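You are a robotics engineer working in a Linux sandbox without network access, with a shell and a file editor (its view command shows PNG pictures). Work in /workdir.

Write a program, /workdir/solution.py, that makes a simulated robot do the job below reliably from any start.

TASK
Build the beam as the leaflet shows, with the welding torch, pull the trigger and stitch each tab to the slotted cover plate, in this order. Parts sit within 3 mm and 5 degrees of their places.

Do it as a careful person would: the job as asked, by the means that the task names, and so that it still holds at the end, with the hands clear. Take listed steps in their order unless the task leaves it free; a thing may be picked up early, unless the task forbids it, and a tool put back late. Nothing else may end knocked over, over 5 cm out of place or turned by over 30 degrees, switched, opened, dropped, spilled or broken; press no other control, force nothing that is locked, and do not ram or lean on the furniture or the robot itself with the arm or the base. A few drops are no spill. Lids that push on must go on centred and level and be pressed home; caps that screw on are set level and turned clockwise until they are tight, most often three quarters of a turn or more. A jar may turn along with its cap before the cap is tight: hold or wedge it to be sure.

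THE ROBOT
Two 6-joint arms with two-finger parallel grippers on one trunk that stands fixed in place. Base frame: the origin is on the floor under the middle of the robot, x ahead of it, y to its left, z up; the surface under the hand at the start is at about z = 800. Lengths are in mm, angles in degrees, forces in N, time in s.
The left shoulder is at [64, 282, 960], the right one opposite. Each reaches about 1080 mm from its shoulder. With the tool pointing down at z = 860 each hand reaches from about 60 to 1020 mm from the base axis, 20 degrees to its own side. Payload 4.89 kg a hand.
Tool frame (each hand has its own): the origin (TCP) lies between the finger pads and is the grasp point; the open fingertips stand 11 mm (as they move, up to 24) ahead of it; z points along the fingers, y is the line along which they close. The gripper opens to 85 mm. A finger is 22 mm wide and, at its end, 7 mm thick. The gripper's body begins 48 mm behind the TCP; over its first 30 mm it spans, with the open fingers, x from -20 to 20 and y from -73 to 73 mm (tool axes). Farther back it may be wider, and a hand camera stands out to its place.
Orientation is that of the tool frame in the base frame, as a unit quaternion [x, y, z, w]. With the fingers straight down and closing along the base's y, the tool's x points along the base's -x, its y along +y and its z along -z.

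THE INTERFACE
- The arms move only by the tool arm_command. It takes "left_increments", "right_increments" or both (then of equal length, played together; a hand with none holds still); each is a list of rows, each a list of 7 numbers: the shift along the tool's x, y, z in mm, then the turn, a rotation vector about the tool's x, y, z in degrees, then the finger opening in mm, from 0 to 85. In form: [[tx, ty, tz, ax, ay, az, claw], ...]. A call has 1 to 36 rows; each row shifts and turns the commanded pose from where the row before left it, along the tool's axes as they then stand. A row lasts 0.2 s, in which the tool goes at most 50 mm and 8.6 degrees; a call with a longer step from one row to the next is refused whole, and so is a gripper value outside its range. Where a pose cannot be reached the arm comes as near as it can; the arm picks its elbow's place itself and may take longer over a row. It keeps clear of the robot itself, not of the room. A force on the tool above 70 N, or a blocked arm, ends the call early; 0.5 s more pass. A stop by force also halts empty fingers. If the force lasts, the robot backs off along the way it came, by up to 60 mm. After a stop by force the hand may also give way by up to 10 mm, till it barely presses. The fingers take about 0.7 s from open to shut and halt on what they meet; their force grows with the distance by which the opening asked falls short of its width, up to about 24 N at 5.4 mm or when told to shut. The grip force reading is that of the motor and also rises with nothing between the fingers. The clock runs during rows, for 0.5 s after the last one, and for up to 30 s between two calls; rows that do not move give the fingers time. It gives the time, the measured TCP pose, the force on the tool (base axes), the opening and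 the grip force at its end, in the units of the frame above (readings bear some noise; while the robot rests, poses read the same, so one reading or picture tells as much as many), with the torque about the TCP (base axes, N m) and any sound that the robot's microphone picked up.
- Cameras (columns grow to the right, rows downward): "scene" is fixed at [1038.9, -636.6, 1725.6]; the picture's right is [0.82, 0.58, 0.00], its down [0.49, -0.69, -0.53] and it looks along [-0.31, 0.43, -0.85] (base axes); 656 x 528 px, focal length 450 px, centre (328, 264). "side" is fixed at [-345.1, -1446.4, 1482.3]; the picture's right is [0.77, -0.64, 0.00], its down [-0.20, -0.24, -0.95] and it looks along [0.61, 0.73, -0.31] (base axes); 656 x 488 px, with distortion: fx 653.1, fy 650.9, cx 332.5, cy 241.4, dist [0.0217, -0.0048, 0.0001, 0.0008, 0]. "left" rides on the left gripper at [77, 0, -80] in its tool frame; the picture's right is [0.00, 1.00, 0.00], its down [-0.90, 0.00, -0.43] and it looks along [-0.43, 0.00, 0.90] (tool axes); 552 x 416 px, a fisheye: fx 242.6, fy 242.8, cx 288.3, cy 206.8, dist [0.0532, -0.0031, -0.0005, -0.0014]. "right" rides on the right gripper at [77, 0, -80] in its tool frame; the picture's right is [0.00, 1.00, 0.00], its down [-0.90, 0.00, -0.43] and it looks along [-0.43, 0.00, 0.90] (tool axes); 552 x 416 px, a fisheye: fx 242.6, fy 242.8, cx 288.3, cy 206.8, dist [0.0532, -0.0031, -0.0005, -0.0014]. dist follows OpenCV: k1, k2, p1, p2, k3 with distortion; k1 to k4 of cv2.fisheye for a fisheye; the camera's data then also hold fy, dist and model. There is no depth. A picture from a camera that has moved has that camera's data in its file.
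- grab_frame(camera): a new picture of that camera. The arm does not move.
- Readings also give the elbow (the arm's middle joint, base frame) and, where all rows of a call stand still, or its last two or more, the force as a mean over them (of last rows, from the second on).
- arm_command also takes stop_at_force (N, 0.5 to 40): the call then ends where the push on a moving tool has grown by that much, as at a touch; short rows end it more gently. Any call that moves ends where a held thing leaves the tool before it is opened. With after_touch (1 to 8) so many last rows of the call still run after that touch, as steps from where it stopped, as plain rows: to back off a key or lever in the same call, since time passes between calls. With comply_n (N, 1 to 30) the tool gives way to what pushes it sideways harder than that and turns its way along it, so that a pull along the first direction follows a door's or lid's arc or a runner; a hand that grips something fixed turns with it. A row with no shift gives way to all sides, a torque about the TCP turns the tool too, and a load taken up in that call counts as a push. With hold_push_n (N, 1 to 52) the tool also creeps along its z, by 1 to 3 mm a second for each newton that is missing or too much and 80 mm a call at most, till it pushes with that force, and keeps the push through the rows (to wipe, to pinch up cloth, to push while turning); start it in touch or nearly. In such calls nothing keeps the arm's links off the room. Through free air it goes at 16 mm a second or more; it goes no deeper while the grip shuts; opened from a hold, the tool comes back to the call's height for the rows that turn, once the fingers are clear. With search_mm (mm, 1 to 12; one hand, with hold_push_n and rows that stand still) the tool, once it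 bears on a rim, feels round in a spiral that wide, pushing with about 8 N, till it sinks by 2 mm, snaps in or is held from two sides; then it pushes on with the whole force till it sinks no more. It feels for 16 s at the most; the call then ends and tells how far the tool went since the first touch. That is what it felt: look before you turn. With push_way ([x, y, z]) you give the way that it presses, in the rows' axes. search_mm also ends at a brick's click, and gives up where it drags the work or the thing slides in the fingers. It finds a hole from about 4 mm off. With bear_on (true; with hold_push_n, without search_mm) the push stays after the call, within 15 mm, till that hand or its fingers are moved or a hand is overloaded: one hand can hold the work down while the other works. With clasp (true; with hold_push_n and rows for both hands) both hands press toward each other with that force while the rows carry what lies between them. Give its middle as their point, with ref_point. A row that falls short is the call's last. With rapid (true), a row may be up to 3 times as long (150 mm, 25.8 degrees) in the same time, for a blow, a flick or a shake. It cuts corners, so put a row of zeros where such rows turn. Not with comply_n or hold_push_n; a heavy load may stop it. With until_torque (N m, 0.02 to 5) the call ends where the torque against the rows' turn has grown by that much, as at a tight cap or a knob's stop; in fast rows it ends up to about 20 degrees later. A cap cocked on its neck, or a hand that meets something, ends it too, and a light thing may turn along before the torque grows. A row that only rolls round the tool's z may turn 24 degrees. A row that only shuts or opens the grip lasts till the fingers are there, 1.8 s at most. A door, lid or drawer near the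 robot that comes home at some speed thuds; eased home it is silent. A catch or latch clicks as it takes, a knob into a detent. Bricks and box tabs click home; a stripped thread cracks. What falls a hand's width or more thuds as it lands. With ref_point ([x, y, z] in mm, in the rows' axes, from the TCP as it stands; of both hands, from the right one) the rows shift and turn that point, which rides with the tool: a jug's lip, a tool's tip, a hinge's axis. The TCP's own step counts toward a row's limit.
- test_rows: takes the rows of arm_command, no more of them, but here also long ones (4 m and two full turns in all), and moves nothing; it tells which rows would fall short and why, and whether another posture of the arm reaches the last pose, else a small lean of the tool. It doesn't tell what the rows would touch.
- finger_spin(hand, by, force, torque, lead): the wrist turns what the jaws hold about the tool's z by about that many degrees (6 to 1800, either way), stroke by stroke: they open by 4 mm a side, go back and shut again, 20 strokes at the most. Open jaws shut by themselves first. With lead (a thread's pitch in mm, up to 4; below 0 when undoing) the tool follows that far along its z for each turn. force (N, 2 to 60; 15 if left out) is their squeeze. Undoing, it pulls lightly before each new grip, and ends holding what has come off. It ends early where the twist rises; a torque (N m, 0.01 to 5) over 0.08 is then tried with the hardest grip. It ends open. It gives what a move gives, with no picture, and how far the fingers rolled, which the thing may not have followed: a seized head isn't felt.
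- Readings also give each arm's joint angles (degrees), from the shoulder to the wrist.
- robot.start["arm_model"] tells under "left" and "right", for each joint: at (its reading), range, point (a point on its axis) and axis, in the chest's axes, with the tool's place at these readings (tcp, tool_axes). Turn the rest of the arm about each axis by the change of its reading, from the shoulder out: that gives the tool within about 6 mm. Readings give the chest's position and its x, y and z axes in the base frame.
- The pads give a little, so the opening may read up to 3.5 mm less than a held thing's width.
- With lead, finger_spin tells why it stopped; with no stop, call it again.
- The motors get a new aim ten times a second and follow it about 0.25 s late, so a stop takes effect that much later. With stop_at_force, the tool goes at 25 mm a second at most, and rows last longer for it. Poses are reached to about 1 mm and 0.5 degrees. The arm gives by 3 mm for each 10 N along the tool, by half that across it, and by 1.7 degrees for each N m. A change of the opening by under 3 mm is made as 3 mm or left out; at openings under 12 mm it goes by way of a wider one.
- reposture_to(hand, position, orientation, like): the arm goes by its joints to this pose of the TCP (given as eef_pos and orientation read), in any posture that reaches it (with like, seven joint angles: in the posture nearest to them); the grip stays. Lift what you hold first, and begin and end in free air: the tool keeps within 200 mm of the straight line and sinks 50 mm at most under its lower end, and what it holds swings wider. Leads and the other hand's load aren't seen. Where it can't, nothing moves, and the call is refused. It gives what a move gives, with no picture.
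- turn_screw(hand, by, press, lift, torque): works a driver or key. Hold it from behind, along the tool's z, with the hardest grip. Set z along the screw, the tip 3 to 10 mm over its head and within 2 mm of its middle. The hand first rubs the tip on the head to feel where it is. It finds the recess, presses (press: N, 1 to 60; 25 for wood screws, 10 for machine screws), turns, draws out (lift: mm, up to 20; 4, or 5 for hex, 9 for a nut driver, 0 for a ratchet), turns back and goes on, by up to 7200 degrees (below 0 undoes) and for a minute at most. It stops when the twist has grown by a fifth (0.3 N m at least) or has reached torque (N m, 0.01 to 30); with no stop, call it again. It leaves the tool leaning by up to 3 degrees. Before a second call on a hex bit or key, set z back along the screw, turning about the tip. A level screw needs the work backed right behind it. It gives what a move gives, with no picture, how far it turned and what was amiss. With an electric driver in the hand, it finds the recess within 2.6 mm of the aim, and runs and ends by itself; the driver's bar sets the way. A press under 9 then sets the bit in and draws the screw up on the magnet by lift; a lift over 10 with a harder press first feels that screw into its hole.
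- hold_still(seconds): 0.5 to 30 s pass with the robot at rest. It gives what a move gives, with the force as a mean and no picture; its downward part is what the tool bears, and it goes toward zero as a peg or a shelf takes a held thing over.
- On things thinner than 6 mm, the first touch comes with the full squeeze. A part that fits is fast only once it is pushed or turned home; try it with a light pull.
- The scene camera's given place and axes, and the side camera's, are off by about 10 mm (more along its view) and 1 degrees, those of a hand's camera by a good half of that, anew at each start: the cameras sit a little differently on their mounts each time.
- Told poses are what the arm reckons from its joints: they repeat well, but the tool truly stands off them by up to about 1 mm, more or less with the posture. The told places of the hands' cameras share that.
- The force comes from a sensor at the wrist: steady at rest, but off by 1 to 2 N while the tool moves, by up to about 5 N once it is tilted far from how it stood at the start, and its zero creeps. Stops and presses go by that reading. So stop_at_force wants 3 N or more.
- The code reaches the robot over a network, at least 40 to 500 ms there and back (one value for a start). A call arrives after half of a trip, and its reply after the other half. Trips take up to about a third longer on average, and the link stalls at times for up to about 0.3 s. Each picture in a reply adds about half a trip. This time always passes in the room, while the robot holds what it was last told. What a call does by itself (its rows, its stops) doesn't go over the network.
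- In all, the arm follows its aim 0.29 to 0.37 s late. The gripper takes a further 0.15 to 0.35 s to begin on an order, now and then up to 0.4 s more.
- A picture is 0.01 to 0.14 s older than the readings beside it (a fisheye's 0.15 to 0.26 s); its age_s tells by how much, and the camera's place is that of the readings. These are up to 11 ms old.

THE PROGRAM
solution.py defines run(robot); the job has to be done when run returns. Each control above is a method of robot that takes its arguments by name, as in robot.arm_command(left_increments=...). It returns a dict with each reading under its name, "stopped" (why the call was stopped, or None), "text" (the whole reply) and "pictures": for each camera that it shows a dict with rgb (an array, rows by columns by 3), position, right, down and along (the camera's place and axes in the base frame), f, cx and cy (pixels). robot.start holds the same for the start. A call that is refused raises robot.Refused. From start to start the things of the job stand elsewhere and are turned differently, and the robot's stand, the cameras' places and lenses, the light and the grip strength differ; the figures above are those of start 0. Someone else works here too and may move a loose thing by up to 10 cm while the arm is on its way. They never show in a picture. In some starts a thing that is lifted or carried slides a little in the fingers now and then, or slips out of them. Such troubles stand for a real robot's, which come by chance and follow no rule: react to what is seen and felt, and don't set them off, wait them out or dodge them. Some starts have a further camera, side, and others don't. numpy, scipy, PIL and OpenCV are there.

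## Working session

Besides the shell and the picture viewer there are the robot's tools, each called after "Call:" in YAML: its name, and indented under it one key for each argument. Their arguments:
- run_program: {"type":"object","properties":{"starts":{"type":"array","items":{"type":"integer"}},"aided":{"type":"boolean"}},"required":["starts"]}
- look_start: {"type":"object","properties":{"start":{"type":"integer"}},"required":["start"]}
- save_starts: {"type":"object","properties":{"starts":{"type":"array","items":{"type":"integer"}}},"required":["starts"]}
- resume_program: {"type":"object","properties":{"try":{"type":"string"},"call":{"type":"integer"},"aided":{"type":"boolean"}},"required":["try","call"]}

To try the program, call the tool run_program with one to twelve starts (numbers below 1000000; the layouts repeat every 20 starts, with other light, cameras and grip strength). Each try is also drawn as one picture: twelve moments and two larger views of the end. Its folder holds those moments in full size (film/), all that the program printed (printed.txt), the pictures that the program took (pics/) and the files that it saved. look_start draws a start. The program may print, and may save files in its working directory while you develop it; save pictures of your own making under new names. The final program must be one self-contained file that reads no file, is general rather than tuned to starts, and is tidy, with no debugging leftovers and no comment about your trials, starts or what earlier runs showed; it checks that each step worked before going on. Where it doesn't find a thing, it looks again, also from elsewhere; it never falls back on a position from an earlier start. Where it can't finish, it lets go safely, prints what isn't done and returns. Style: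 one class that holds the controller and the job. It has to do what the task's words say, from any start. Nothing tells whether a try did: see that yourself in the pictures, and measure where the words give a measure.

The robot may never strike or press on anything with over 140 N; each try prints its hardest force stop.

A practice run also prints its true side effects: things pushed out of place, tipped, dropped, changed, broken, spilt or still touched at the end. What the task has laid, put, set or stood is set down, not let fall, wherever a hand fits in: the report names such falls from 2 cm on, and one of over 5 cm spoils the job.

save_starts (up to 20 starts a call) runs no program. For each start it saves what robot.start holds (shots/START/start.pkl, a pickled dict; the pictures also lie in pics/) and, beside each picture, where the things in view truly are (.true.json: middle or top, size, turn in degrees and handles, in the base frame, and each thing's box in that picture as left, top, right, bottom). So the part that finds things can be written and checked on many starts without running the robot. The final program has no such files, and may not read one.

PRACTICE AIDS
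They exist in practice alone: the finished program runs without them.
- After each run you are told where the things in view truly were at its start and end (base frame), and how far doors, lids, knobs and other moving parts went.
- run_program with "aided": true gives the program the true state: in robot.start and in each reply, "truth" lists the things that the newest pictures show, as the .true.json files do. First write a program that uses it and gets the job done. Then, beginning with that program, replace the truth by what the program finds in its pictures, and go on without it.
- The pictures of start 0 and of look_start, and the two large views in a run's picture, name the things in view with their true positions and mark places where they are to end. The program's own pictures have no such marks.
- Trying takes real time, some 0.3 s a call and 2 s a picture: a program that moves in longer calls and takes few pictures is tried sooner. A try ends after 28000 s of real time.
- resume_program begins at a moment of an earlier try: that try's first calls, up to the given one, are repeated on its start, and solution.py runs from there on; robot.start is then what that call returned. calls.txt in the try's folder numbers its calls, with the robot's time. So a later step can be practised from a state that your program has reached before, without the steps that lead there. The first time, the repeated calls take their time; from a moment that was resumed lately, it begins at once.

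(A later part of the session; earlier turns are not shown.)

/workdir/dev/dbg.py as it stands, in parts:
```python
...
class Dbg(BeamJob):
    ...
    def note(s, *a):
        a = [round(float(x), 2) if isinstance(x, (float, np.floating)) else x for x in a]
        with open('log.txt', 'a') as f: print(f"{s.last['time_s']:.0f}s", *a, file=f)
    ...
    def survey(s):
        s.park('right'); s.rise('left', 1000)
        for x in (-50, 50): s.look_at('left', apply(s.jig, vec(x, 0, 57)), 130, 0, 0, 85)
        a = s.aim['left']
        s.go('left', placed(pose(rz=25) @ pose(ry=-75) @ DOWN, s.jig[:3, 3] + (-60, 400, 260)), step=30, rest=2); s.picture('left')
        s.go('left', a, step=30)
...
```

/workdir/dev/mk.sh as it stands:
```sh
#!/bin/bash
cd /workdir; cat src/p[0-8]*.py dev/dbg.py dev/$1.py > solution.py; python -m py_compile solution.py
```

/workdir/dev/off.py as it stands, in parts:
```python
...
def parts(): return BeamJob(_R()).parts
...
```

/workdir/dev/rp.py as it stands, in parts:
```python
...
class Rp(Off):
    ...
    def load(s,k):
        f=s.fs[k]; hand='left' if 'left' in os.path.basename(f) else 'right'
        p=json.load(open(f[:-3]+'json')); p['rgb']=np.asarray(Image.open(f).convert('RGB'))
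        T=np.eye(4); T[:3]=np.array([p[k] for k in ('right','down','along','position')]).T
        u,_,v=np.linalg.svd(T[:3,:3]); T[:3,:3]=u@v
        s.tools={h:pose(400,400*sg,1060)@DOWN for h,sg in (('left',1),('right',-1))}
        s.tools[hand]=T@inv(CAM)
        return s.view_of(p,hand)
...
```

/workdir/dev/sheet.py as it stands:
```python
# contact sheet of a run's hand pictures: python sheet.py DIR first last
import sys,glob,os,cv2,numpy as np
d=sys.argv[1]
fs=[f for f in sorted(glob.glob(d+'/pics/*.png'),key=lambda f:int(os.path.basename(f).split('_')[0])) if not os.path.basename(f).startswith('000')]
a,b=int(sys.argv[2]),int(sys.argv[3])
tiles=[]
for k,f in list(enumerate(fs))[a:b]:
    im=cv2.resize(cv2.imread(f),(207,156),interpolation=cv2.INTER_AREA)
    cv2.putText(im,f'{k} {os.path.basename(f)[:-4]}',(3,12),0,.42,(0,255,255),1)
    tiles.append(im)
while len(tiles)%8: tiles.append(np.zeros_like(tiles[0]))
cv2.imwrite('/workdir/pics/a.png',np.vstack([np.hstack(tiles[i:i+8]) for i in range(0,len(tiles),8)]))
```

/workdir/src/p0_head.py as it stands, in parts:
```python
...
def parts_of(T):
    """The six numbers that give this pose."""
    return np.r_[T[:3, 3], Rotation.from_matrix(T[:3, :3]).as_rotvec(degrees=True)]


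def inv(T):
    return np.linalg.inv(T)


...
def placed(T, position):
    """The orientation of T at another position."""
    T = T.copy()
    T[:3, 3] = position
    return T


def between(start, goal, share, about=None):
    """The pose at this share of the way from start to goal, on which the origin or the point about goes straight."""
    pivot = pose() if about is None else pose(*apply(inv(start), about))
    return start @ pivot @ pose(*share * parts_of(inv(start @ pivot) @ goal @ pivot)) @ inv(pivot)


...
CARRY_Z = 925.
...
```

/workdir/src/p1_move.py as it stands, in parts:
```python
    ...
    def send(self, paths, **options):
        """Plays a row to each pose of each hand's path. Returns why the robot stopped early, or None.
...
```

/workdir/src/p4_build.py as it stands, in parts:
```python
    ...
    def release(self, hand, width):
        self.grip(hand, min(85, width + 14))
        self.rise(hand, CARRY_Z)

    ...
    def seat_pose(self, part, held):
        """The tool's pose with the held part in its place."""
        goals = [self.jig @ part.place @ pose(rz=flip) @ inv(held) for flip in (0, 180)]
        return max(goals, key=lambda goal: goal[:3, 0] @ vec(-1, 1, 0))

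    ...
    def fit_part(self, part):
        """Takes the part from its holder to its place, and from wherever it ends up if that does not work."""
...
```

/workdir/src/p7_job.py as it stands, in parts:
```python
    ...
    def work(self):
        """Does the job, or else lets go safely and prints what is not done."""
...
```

```bash
for i in $(seq 50); do [ -s /tmp/bash_jobs.1000/564db3be76e2/rc ] && break; sleep 10; done; cat /tmp/j?.txt
```

```text
-1:24 rib old [767. 237. 843.] h111 s-21 t7 0.66 | new [769. 238. 843.] h111 s-20 t-0 0.82 (2nd 0.53) | closer [769. 238. 843.] h111 s-21 t-0 0.80 8s
-1:12 rib old [828. 169. 850.] h74 s-15 t-47 0.51 | new [769. 238. 843.] h111 s-20 t-0 0.80 (2nd 0.51) | closer [769. 238. 843.] h111 s-21 t-0 0.80 7s
-1:0 rib old [831. 268. 847.] h90 s-1 t-39 0.49 | new [828. 233. 851.] h85 s-6 t-41 0.56 (2nd 0.52) | closer [832. 233. 853.] h84 s-6 t-39 0.44 7s
-2:24 rib old [767. 237. 842.] h111 s-19 t7 0.62 | new [769. 238. 843.] h111 s-21 t-0 0.82 (2nd 0.51) | closer [769. 238. 843.] h111 s-21 t0 0.80 7s
53 rib old [689.  87. 833.] h90 s-0 t7 0.67 | new [691.  87. 832.] h89 s-0 t-0 0.79 (2nd 0.58) | closer [691.  87. 832.] h90 s-0 t0 0.82 7s
49 rail old [616. 348. 832.] h-0 s-0 t2 0.59 | new [616. 348. 832.] h-0 s-0 t2 0.59 (2nd 0.44)  11s
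34 rib old [686. 136. 832.] h91 s-0 t5 0.81 | new [686. 136. 832.] h91 s-0 t5 0.82 (2nd 0.62) | closer [686. 136. 832.] h91 s-0 t5 0.83 8s
48 rib old [849. 137. 832.] h90 s-0 t7 0.88 | new [849. 137. 832.] h90 s-0 t7 0.90 (2nd 0.68) | closer [849. 137. 833.] h90 s-0 t7 0.87 8s
96 rib old [590. 136. 832.] h90 s0 t7 0.83 | new [590. 136. 832.] h90 s0 t7 0.83 (2nd 0.61) | closer [590. 136. 832.] h90 s0 t7 0.81 8s
104 rib old [666. 103. 832.] h107 s-0 t-0 0.82 | new [666. 103. 832.] h107 s-0 t-0 0.82 (2nd 0.72) | closer [666. 103. 832.] h107 s-0 t0 0.79 10s
107 rib old [687. 254. 842.] h100 s0 t0 0.79 | new [687. 254. 842.] h100 s0 t0 0.79 (2nd 0.50) | closer [687. 254. 842.] h100 s0 t0 0.81 9s
39 rib old [668. -50. 876.] h166 s0 t9 0.58 | new [670. -47. 876.] h166 s0 t0 0.84 (2nd 0.41) | closer [669. -47. 876.] h166 s0 t0 0.81 9s
30 rail old [616. 105. 827.] h179 s0 t-84 0.61 | new [663. 224. 865.] h173 s-13 t-2 0.69 (2nd 0.63) | closer [663. 224. 865.] h173 s-13 t-2 0.68 11s
51 rib old [635.  87. 832.] h90 s-0 t7 0.70 | new [637.  87. 832.] h89 s-1 t-0 0.81 (2nd 0.61) | closer [637.  87. 832.] h89 s-0 t-0 0.83 7s
55 rib old [564.  66. 818.] h92 s2 t73 0.58 | new [564.  66. 818.] h91 s1 t73 0.57 (2nd 0.53) | closer [564.  65. 818.] h91 s2 t72 0.55 6s
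35 rib old [613. 118. 821.] h8 s0 t-91 0.88 | new [613. 118. 821.] h8 s0 t-92 0.88 (2nd 0.88) | closer [613. 118. 822.] h8 s0 t-91 0.88 7s
37 rail old [713. 338. 822.] h176 s0 t90 0.86 | new [713. 338. 823.] h176 s1 t94 0.86 (2nd 0.63) | closer [713. 338. 822.] h176 s0 t90 0.87 11s
33 rail old [596. 188. 856.] h167 s-8 t-2 0.63 | new [596. 187. 857.] h166 s-9 t-2 0.87 (2nd 0.64) | closer [596. 187. 858.] h166 s-9 t-2 0.88 9s
18 rail old [659. 100. 875.] h166 s-2 t-3 0.68 | new [659.  99. 875.] h166 s-2 t-1 0.88 (2nd 0.60) | closer [659.  99. 875.] h166 s-2 t-0 0.88 12s
24:12 cove old [613. -38. 847.] h171 s1 t-1 0.38 | new [614. -38. 846.] h171 s6 t-5 0.56 (2nd 0.51) | closer [614. -38. 846.] h171 s6 t-5 0.59 19s
42:12 cove old [752. -46. 874.] h121 s-5 t8 0.32 | new [753. -49. 874.] h122 s1 t9 0.40 (2nd 0.34) | closer [756. -48. 868.] h124 s6 t9 0.46 20s
108 rail old [ 716. -136.  842.] h90 s-4 t-0 0.86 | new [ 716. -136.  842.] h90 s-4 t-0 0.86 (2nd 0.67) | closer [ 716. -136.  842.] h90 s-4 t0 0.85 11s
110 rib old [750.   5. 853.] h128 s-0 t0 0.87 | new [750.   5. 853.] h128 s-0 t0 0.87 (2nd 0.62) | closer [750.   5. 853.] h128 s-0 t0 0.88 9s
40 rib old [791. 202. 880.] h89 s-1 t-45 0.58 | new [731. 309. 841.] h-0 s0 t-8 0.58 (2nd 0.57) | closer [731. 308. 841.] h-0 s-0 t-8 0.51 8s
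31 rail old [616. 104. 827.] h178 s0 t-81 0.57 | new [616. 104. 827.] h178 s1 t-79 0.61 (2nd 0.52)  10s
```

```bash
cd /workdir && dev/mk.sh full && cat dev/full.py
```

```text
def run(robot):
    j = Dbg(robot)
    j.work()
    j.keep('end')
    if j.jig is not None and not any(j.opening[h] == 0 for h in HANDS):
        j.survey()
```

Call:
run_program:
  starts: [112]

```text
start 112: the program ran to its end; ended at 704 s after 373 calls; force stops 0; side effects: none; picture: runs/094_start112/film.png
truly, at the start (base frame, mm): long notched rail middle [715.0, 397.0, 829.0], turned 0.0 degrees; long notched rail middle [715.0, 357.0, 829.0], turned 0.0 degrees; short cross rib middle [634.0, 287.0, 831.0], turned -90.0 degrees; short cross rib middle [688.0, 287.0, 831.0], turned -90.0 degrees; short cross rib middle [742.0, 287.0, 831.0], turned -90.0 degrees; short cross rib middle [796.0, 287.0, 831.0], turned -90.0 degrees; slotted cover plate middle [715.0, 191.0, 827.0], turned 0.0 degrees; welding torch middle [845.0, -141.0, 814.0], turned -144.0 degrees; trigger mode dial middle [830.0, 595.0, 1068.0], turned to 0.0 degrees (shut 0.0, open 70.0); welding magnet middle [655.0, 476.0, 808.0], turned 10.0 degrees; beam parts board middle [715.0, 285.0, 812.0], turned -90.0 degrees; steel test coupon middle [650.0, -185.0, 803.0], turned -86.0 degrees; gas test button middle [833.0, 662.0, 985.0], slid to -0.0 (shut 0.0, open 4.0); magnetic earth clamp middle [645.0, 615.0, 831.0], turned -90.0 degrees; current dial middle [830.0, 715.0, 1068.0], turned to 100.0 degrees (shut 0.0, open 200.0); leaflet middle [965.0, 260.0, 933.0], turned -90.0 degrees
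truly, at the end (base frame, mm): long notched rail middle [665.0, 15.0, 832.0], turned -90.0 degrees; long notched rail middle [705.0, 15.0, 832.0], turned -90.0 degrees; short cross rib middle [685.0, -60.0, 834.0], turned 0.0 degrees; short cross rib middle [685.0, -10.0, 835.0], turned 0.0 degrees; short cross rib middle [685.0, 40.0, 835.0], turned 0.0 degrees; short cross rib middle [685.0, 90.0, 835.0], turned 0.0 degrees; slotted cover plate middle [685.0, 16.0, 855.0], turned -90.0 degrees; welding torch middle [843.0, -140.0, 814.0], turned -143.0 degrees; beam jig middle [685.0, 15.0, 813.0], turned -90.0 degrees; gas nozzle middle [817.0, 34.0, 813.0], turned -143.0 degrees; beam parts board middle [715.0, 285.0, 812.0], turned -90.0 degrees; steel test coupon middle [650.0, -185.0, 803.0], turned -86.0 degrees; steel test coupon middle [810.0, -208.0, 803.0], turned -114.0 degrees; leaflet middle [965.0, 260.0, 933.0], turned -90.0 degrees; torch trigger middle [860.0, -216.0, 815.0], slid to -0.0 (shut 0.0, open 4.0); wire brush middle [645.0, -450.0, 820.0], turned 93.0 degrees
truly, parts that move: trigger mode dial turns from 0 (shut) to 70 (open) degrees: 0 at the start, 0 to 0 on the way, 0 at the end; gas test button slides from 0 (shut) to 4 (open) mm: -0 at the start, -0 to -0 on the way, -0 at the end; current dial turns from 0 (shut) to 200 (open) degrees: 100 at the start, 100 to 100 on the way, 100 at the end; torch trigger slides from 0 (shut) to 4 (open) mm: -0 at the start, -0 to 4.1 on the way, -0 at the end; welder power switch turns from 0 (shut) to 90 (open) degrees: 90 at the start, 90 to 90 on the way, 90 at the end
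The beam is built, each tab is stitched and the torch is back in its place.
```

```bash
cd /workdir && cp final_093.py solution.py; grep -v " pic " runs/094_start112/log.txt | grep -n -E "search|closer|pick|grasp|seated|insert" | cut -c1-150 | tail -30; for s in 114 122; do ls runs/093_start$s/pics/*.png | xargs -n1 basename | sort -n | sed 's/.*_//; s/.png//' | cut -c1 | tr -d '\n'; echo; done; python dev/sheet.py runs/093_start114 14 62; cp pics/a.png pics/b.png;  python dev/sheet.py runs/093_start122 14 62
```

```text
9:75s grasp 4.0 [-0.3, -1.2, 0.0]
10:78s MOVE stopped in row 1 (left hand): the held thing left the tool; the commanded pose is now the measured one [] ['fit_part', 'pick', 'rise', 'go
11:90s search [714.9 357.7] 0.87 [715.1  357.84 809.78   0.37  -1.03 179.63]
12:131s   closer [715.2  357.5  809.73   0.16  -0.48 179.7 ] 0.88
14:148s grasp 4.0 [0.0, -0.6, 0.3]
19:165s insert (0, 0) 0.5 [ 0.05 -0.1  -0.53  0.15 -0.01  0.23] [1.0, 0.1, -2.1]
21:170s seated [ 0.08  0.33  0.53  0.18 -0.27 -0.01] 0.85
25:186s grasp 4.0 [0.9, -0.9, 0.1]
30:203s insert (0, 0) 3.5 [ 0.13  0.07 -3.54 -0.03 -0.09  0.05] [0.3, -0.8, -1.8]
31:211s insert (0.8, 0) 3.4 [-0.47 -0.23 -3.44 -0.19 -0.26  0.05] [0.1, -1.1, -2.3]
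32:219s insert (-0.8, 0) 3.3 [ 0.03 -0.02 -3.34 -0.19 -0.26 -0.11] [0.3, -0.2, -2.7]
33:224s insert (1.6, 0) 3.4 [-2.47  0.08 -3.44 -0.35 -0.26  0.05] [0.1, 0.2, -1.7]
34:232s insert (-1.6, 0) 3.3 [ 0.83  0.18 -3.34  0.05 -0.5  -0.27] [1.0, 2.8, -1.9]
37:241s seated [-0.5   0.13  0.88  0.21 -0.54  0.12] 0.88
42:257s grasp 4.0 [0.4, 0.1, -0.3]
47:275s insert (0, 0) -0.1 [-0.26  0.21  0.09 -0.1   0.02  0.32] [-0.6, 0.0, 3.6]
49:280s seated [ 0.36 -0.17  1.83 -0.08 -0.38 -0.1 ] 0.89
53:296s grasp 4.0 [0.1, -0.6, -0.3]
58:314s insert (0, 0) 5.0 [ 0.6   0.09 -5.01  0.13 -0.17  0.07] [0.0, -0.5, 1.1]
60:319s seated [ 0.5   0.29  0.93  0.07  0.16 -0.04] 0.9
64:335s grasp 4.0 [0.6, -0.5, -0.3]
69:354s insert (0, 0) -0.3 [ 0.45  0.04  0.28 -0.11 -0.01  0.11] [0.6, -0.6, 1.0]
71:359s seated [ 0.24  0.29  0.02  0.21  0.07 -0.15] 0.86
75:375s grasp 4.0 [0.2, -0.3, 0.1]
80:393s insert (0, 0) 0.0 [-0.02  0.28 -0.02  0.34  0.11 -0.28] [-0.5, -0.2, 0.5]
82:399s seated [-0.21  0.29  0.21  0.44  0.07  0.07] 0.78
86:413s grasp 49.6 [-1.0, -0.2, 0.1]
91:430s insert (0, 0) 1.0 [-0.12  0.69 -1.03 -0.   -0.09 -0.07] [0.8, -0.8, -2.7]
93:435s seated [-0.06 -0.64  0.4  -0.97  0.03  0.03] 0.96
lrssrrrrrrrlllllllllllllllllllllllllllllllllllllllllllllllllrrrlllrlrllllllllllllllllllrlrlrr
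lrssrrrrrrrlllllllllllllllllllllllllllllllllllllllllllllllllrrrlllrlrlllllllllllllllllllrlrlrr
```

View /workdir/pics/b.png

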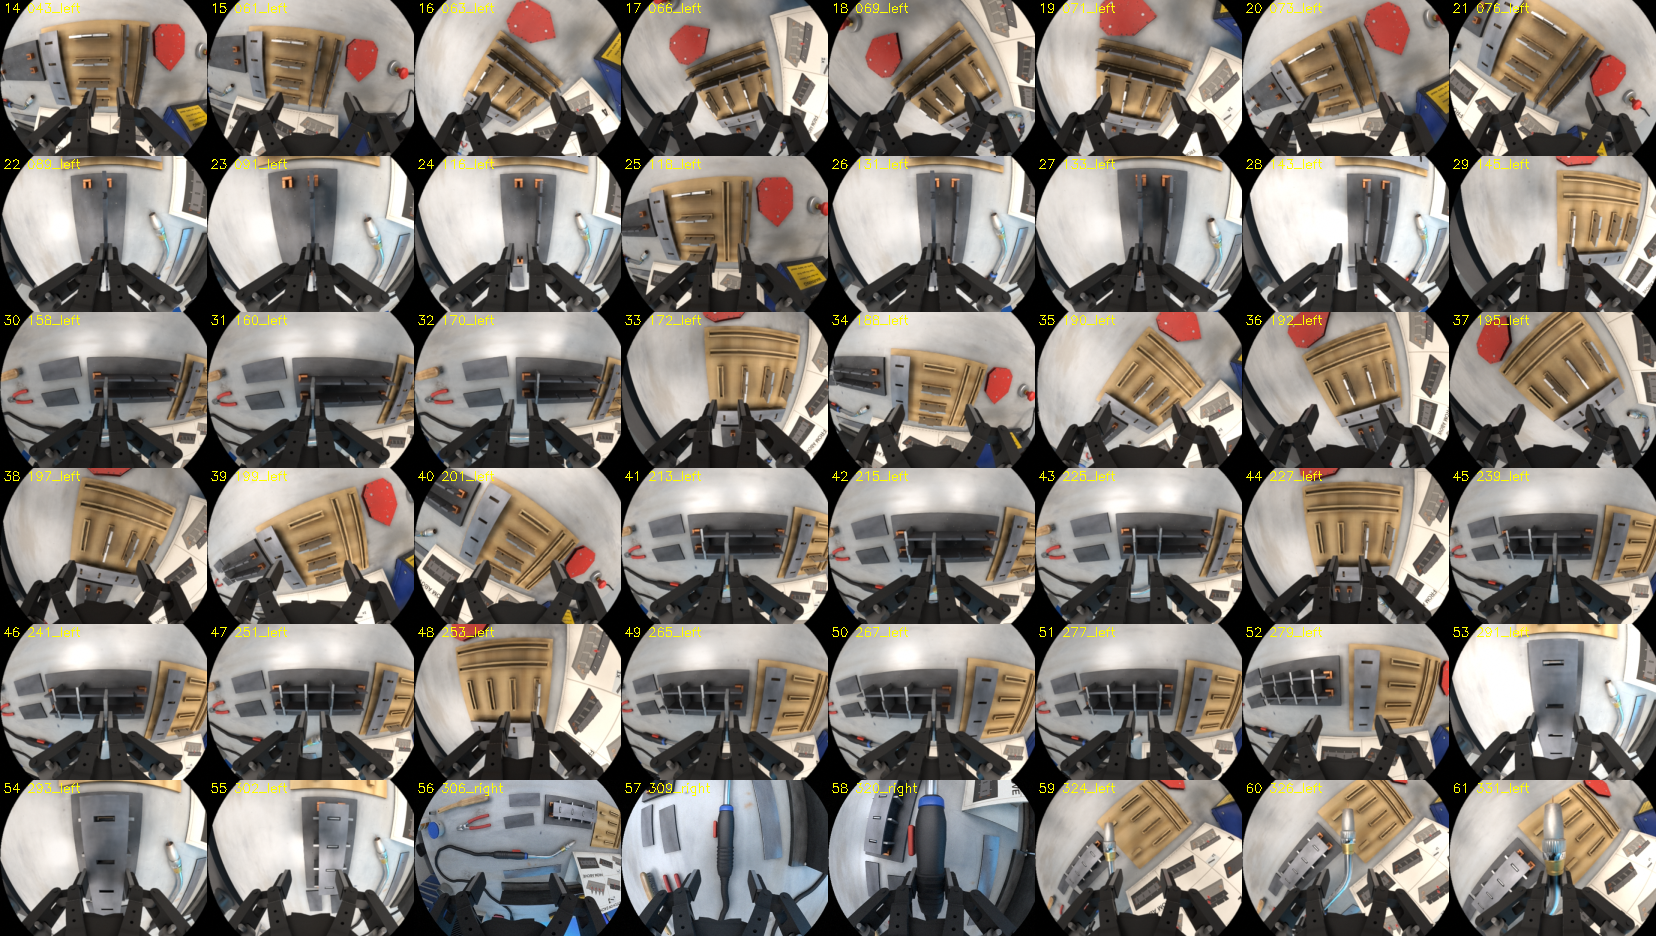

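View /workdir/pics/a.png

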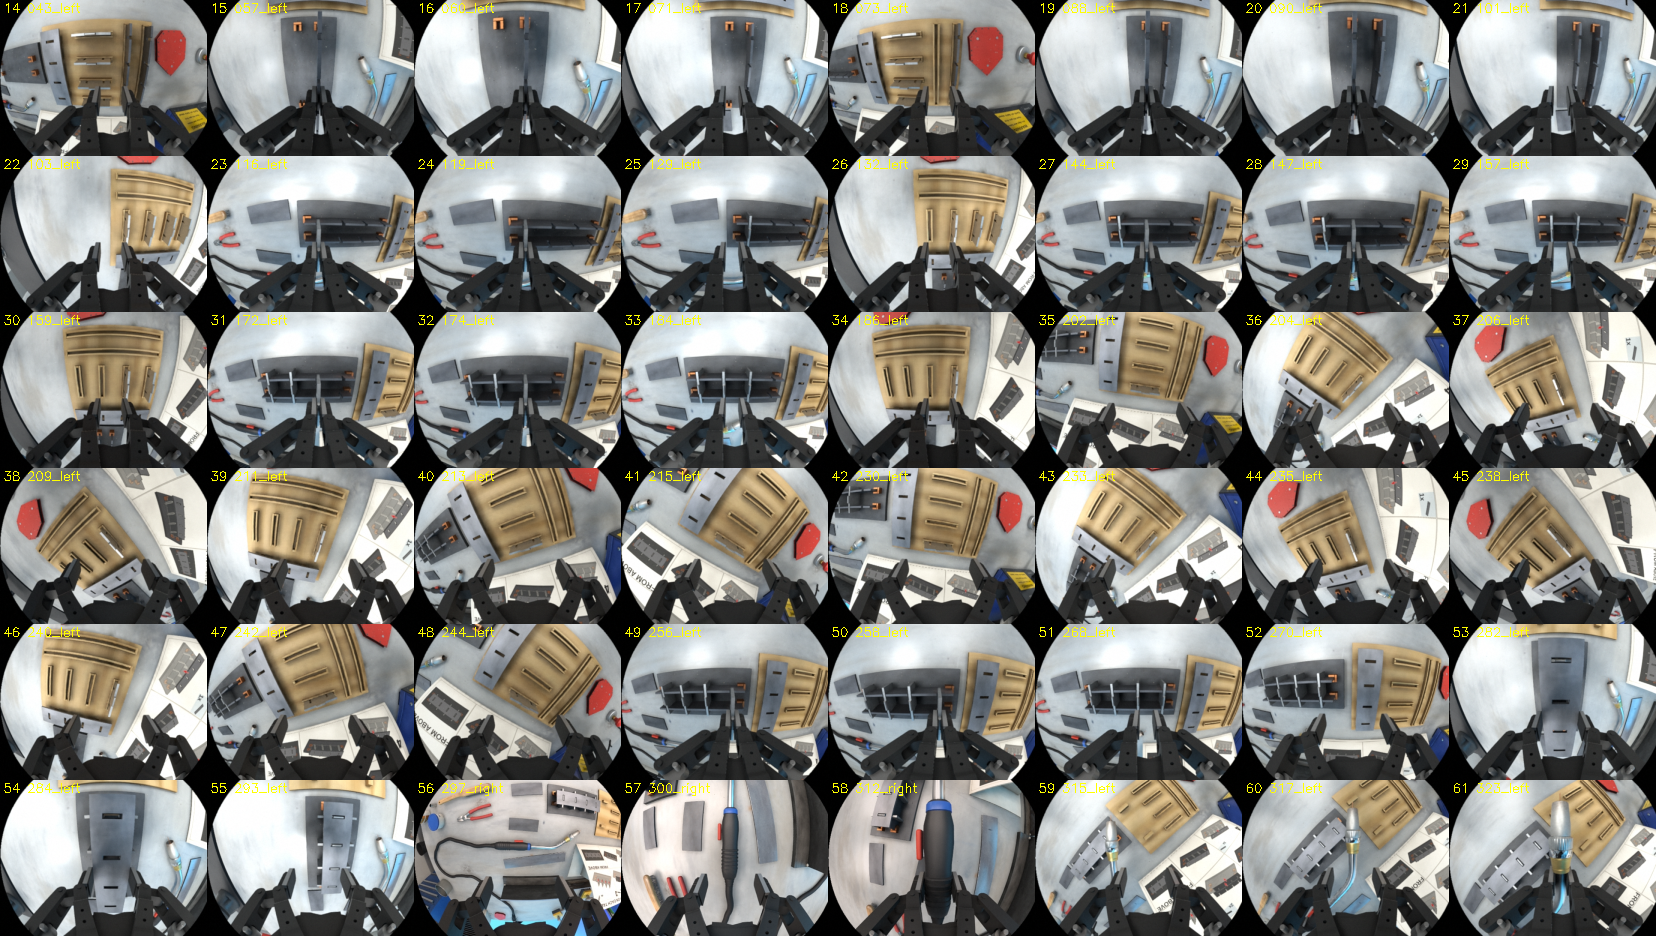

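```bash
cd /workdir && awk '$4=="grab_frame"{n++; if(n>=35&&n<=38) print n-1, $0}' runs/093_start112/calls.txt; sed -n 165,176p runs/093_start112/calls.txt; cat > dev/r112.py <<'E'
def run(robot):
    j = Dbg(robot)
    j.mount, j.jig, j.board = pickle.load(open('/workdir/dev/s112.pkl', 'rb'))
    for p in j.parts[:5]: p.state = 'placed'
    j.locate = lambda hand, part, once=[1], old=j.locate: (once.pop() and None) if once else old(hand, part)
    def build():
        j.release('left', 4)
        for part in j.parts[5:]: j.fit_part(part)
    j.build = build
    j.work()
    j.survey()
E
dev/mk.sh r112
```

```text
34 154 261.8 s grab_frame
35 165 278.2 s grab_frame
36 170 285.8 s grab_frame
37 172 288.8 s grab_frame
165 278.2 s grab_frame
166 280.9 s arm_command
167 281.8 s arm_command
168 282.9 s arm_command
169 285.7 s arm_command
170 285.8 s grab_frame
171 288.7 s arm_command
172 288.8 s grab_frame
173 291.7 s arm_command
174 291.8 s grab_frame
175 323.6 s arm_command
176 323.7 s grab_frame
```

Call:
resume_program:
  try: "093_start112"
  call: 166

```text
start 112: the program ran to its end; ended at 682 s after 184 calls; force stops 0; side effects: none; picture: runs/095_start112/film.png
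truly, at the start (base frame, mm): long notched rail middle [715.0, 397.0, 829.0], turned 0.0 degrees; long notched rail middle [715.0, 357.0, 829.0], turned 0.0 degrees; short cross rib middle [634.0, 287.0, 831.0], turned -90.0 degrees; short cross rib middle [688.0, 287.0, 831.0], turned -90.0 degrees; short cross rib middle [742.0, 287.0, 831.0], turned -90.0 degrees; short cross rib middle [796.0, 287.0, 831.0], turned -90.0 degrees; slotted cover plate middle [715.0, 191.0, 827.0], turned 0.0 degrees; welding torch middle [845.0, -141.0, 814.0], turned -144.0 degrees; trigger mode dial middle [830.0, 595.0, 1068.0], turned to 0.0 degrees (shut 0.0, open 70.0); welding magnet middle [655.0, 476.0, 808.0], turned 10.0 degrees; beam parts board middle [715.0, 285.0, 812.0], turned -90.0 degrees; steel test coupon middle [650.0, -185.0, 803.0], turned -86.0 degrees; gas test button middle [833.0, 662.0, 985.0], slid to -0.0 (shut 0.0, open 4.0); magnetic earth clamp middle [645.0, 615.0, 831.0], turned -90.0 degrees; current dial middle [830.0, 715.0, 1068.0], turned to 100.0 degrees (shut 0.0, open 200.0); leaflet middle [965.0, 260.0, 933.0], turned -90.0 degrees
truly, at the end (base frame, mm): long notched rail middle [665.0, 14.0, 832.0], turned -90.0 degrees; long notched rail middle [705.0, 14.0, 832.0], turned -90.0 degrees; short cross rib middle [685.0, -60.0, 834.0], turned 0.0 degrees; short cross rib middle [685.0, -10.0, 834.0], turned 0.0 degrees; short cross rib middle [686.0, 39.0, 834.0], turned 0.0 degrees; short cross rib middle [686.0, 89.0, 834.0], turned 0.0 degrees; slotted cover plate middle [685.0, 14.0, 854.0], turned -90.0 degrees; welding torch middle [843.0, -141.0, 814.0], turned -144.0 degrees; beam jig middle [685.0, 15.0, 813.0],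 turned -90.0 degrees; gas nozzle middle [817.0, 33.0, 813.0], turned -144.0 degrees; beam parts board middle [715.0, 285.0, 812.0], turned -90.0 degrees; steel test coupon middle [650.0, -185.0, 803.0], turned -86.0 degrees; steel test coupon middle [810.0, -208.0, 803.0], turned -114.0 degrees; leaflet middle [965.0, 260.0, 933.0], turned -90.0 degrees; torch trigger middle [859.0, -217.0, 815.0], slid to -0.0 (shut 0.0, open 4.0); wire brush middle [645.0, -450.0, 820.0], turned 93.0 degrees
truly, parts that move: trigger mode dial turns from 0 (shut) to 70 (open) degrees: 0 at the start, 0 to 0 on the way, 0 at the end; gas test button slides from 0 (shut) to 4 (open) mm: -0 at the start, -0 to -0 on the way, -0 at the end; current dial turns from 0 (shut) to 200 (open) degrees: 100 at the start, 100 to 100 on the way, 100 at the end; torch trigger slides from 0 (shut) to 4 (open) mm: -0 at the start, -0 to 4.1 on the way, -0 at the end; welder power switch turns from 0 (shut) to 90 (open) degrees: 90 at the start, 90 to 90 on the way, 90 at the end
The beam is built, each tab is stitched and the torch is back in its place.
```

```bash
cd /workdir && cp final_093.py solution.py; grep -v " pic " runs/095_start112/log.txt | head -22 | cut -c1-160
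```

```text
295s search [744.4 196.7] 0.56 [845.02 274.7  828.03 -27.88 -33.03  87.4 ]
295s search [744.4 196.7] 0.79 [770.96 231.55 821.88 -20.14  13.97 109.9 ]
335s   closer [770.86 231.4  821.79 -19.99  14.09 109.89] 0.78
335s crowding [0] 0
355s grasp 4.0 [0.3, -0.4, 0.4]
360s in hand [-0.   -0.39  0.    0.    0.   -0.05] 0.95
360s refresh jig [ 0.21  1.44 -0.05] 0.86
362s in hand [-0.    0.06 -0.    0.    0.    0.03] 0.95
362s refresh jig [ 0.03 -0.3  -0.01] 0.79
372s insert (0, 0) 0.4 [-0.78 -0.26 -0.38  0.03  0.02  0.1 ] [0.3, -0.4, -0.2]
378s refresh jig [-0.09  0.07  0.02] 0.83
378s seated [-0.31  0.39  1.    0.11  0.07  0.02] 0.83
380s refresh board [-1.43  0.79  0.03] 0.77
380s locate cover plate [-0.02  0.08  0.13  0.   -0.21 -0.1 ] 0.9
380s crowding [0, 0, 0] 0
392s grasp 50.0 [-2.5, 0.0, 1.4]
399s in hand [-0.3  -0.14  1.42 -0.23  0.08 -0.13] 0.72
399s refresh jig [ 0.05  0.34 -0.01] 0.82
402s in hand [ 0.1   0.43 -0.69  0.06  0.03  0.13] 0.79
402s refresh jig [-0.33 -0.12  0.06] 0.86
410s insert (0, 0) 1.1 [ 0.33  0.41 -1.06 -0.07 -0.16  0.12] [0.7, -0.4, -2.0]
415s refresh jig [ 0.2   0.3  -0.12] 0.79
```

```bash
cd /workdir && cat dev/d2.py | head -40; cat > dev/d3.py <<'E'
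class Drop(Dbg):
    def line_up(s, hand, part, held, clearance):
        if not getattr(part, 'dropped', 0) and s.rng.random() < .55:
            part.dropped = 1
            goal = s.seat_pose(part, held); goal = placed(goal, [*goal[:2, 3], CARRY_Z]); a = s.aim[hand]
            change = parts_of(inv(a) @ goal)
            n = int(np.ceil(max(np.linalg.norm(change[:3]) / 45, np.linalg.norm(change[3:]) / 8))); f = s.rng.random()
            s.note('DROP', part.name, f)
            m = max(1, int(np.ceil(n * f)))
            s.send({hand: [between(a, goal, f * (k + 1) / m) for k in range(m)]})
            s.opening[hand] = part.thick + 10
            s.send({hand: [s.aim[hand]] * 4})
            return None
        return Dbg.line_up(s, hand, part, held, clearance)
def run(robot):
    j = Drop(robot); j.rng = np.random.default_rng(int(abs(robot.start['left_eef_pos'][0] * 1000 + robot.start['right_eef_pos'][1] * 10)))
    j.weld = lambda: None; j.open_tabs = []
    j.work()
E
dev/mk.sh d3
```

```text
class Drop(Dbg):
    def insert(s, hand, part, held):
        k = next(i for i, p in enumerate(s.parts) if p is part)
        if k in s.todo:
            s.todo.remove(k)
            a, g = s.aim[hand], s.seat_pose(part, held)
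            share = s.rng.uniform(0, 1) ** 2
            s.note('DROP', k, s.count + 1, share)
            s.go(hand, between(a, placed(g, [*g[:2, 3], CARRY_Z]), share), step=45)
            s.go(hand, between(a, placed(g, [*g[:2, 3], CARRY_Z]), min(1, share + .15)), part.thick + 10, step=5)
            s.grip(hand, 0)
            if not s.holds(hand, part.thick): return False
        return Dbg.insert(s, hand, part, held)
def run(robot):
    j = Drop(robot)
    j.rng = rng = np.random.default_rng(int(robot.start['left_eef_pos'][0] * 10 + robot.start['pictures']['scene']['rgb'][:9, :9].sum()))
    j.todo = [rng.integers(2), 2 + rng.integers(4), 6]
    try: j.build(); print('built')
    except Trouble as t: print(t)
    j.keep('end')
```

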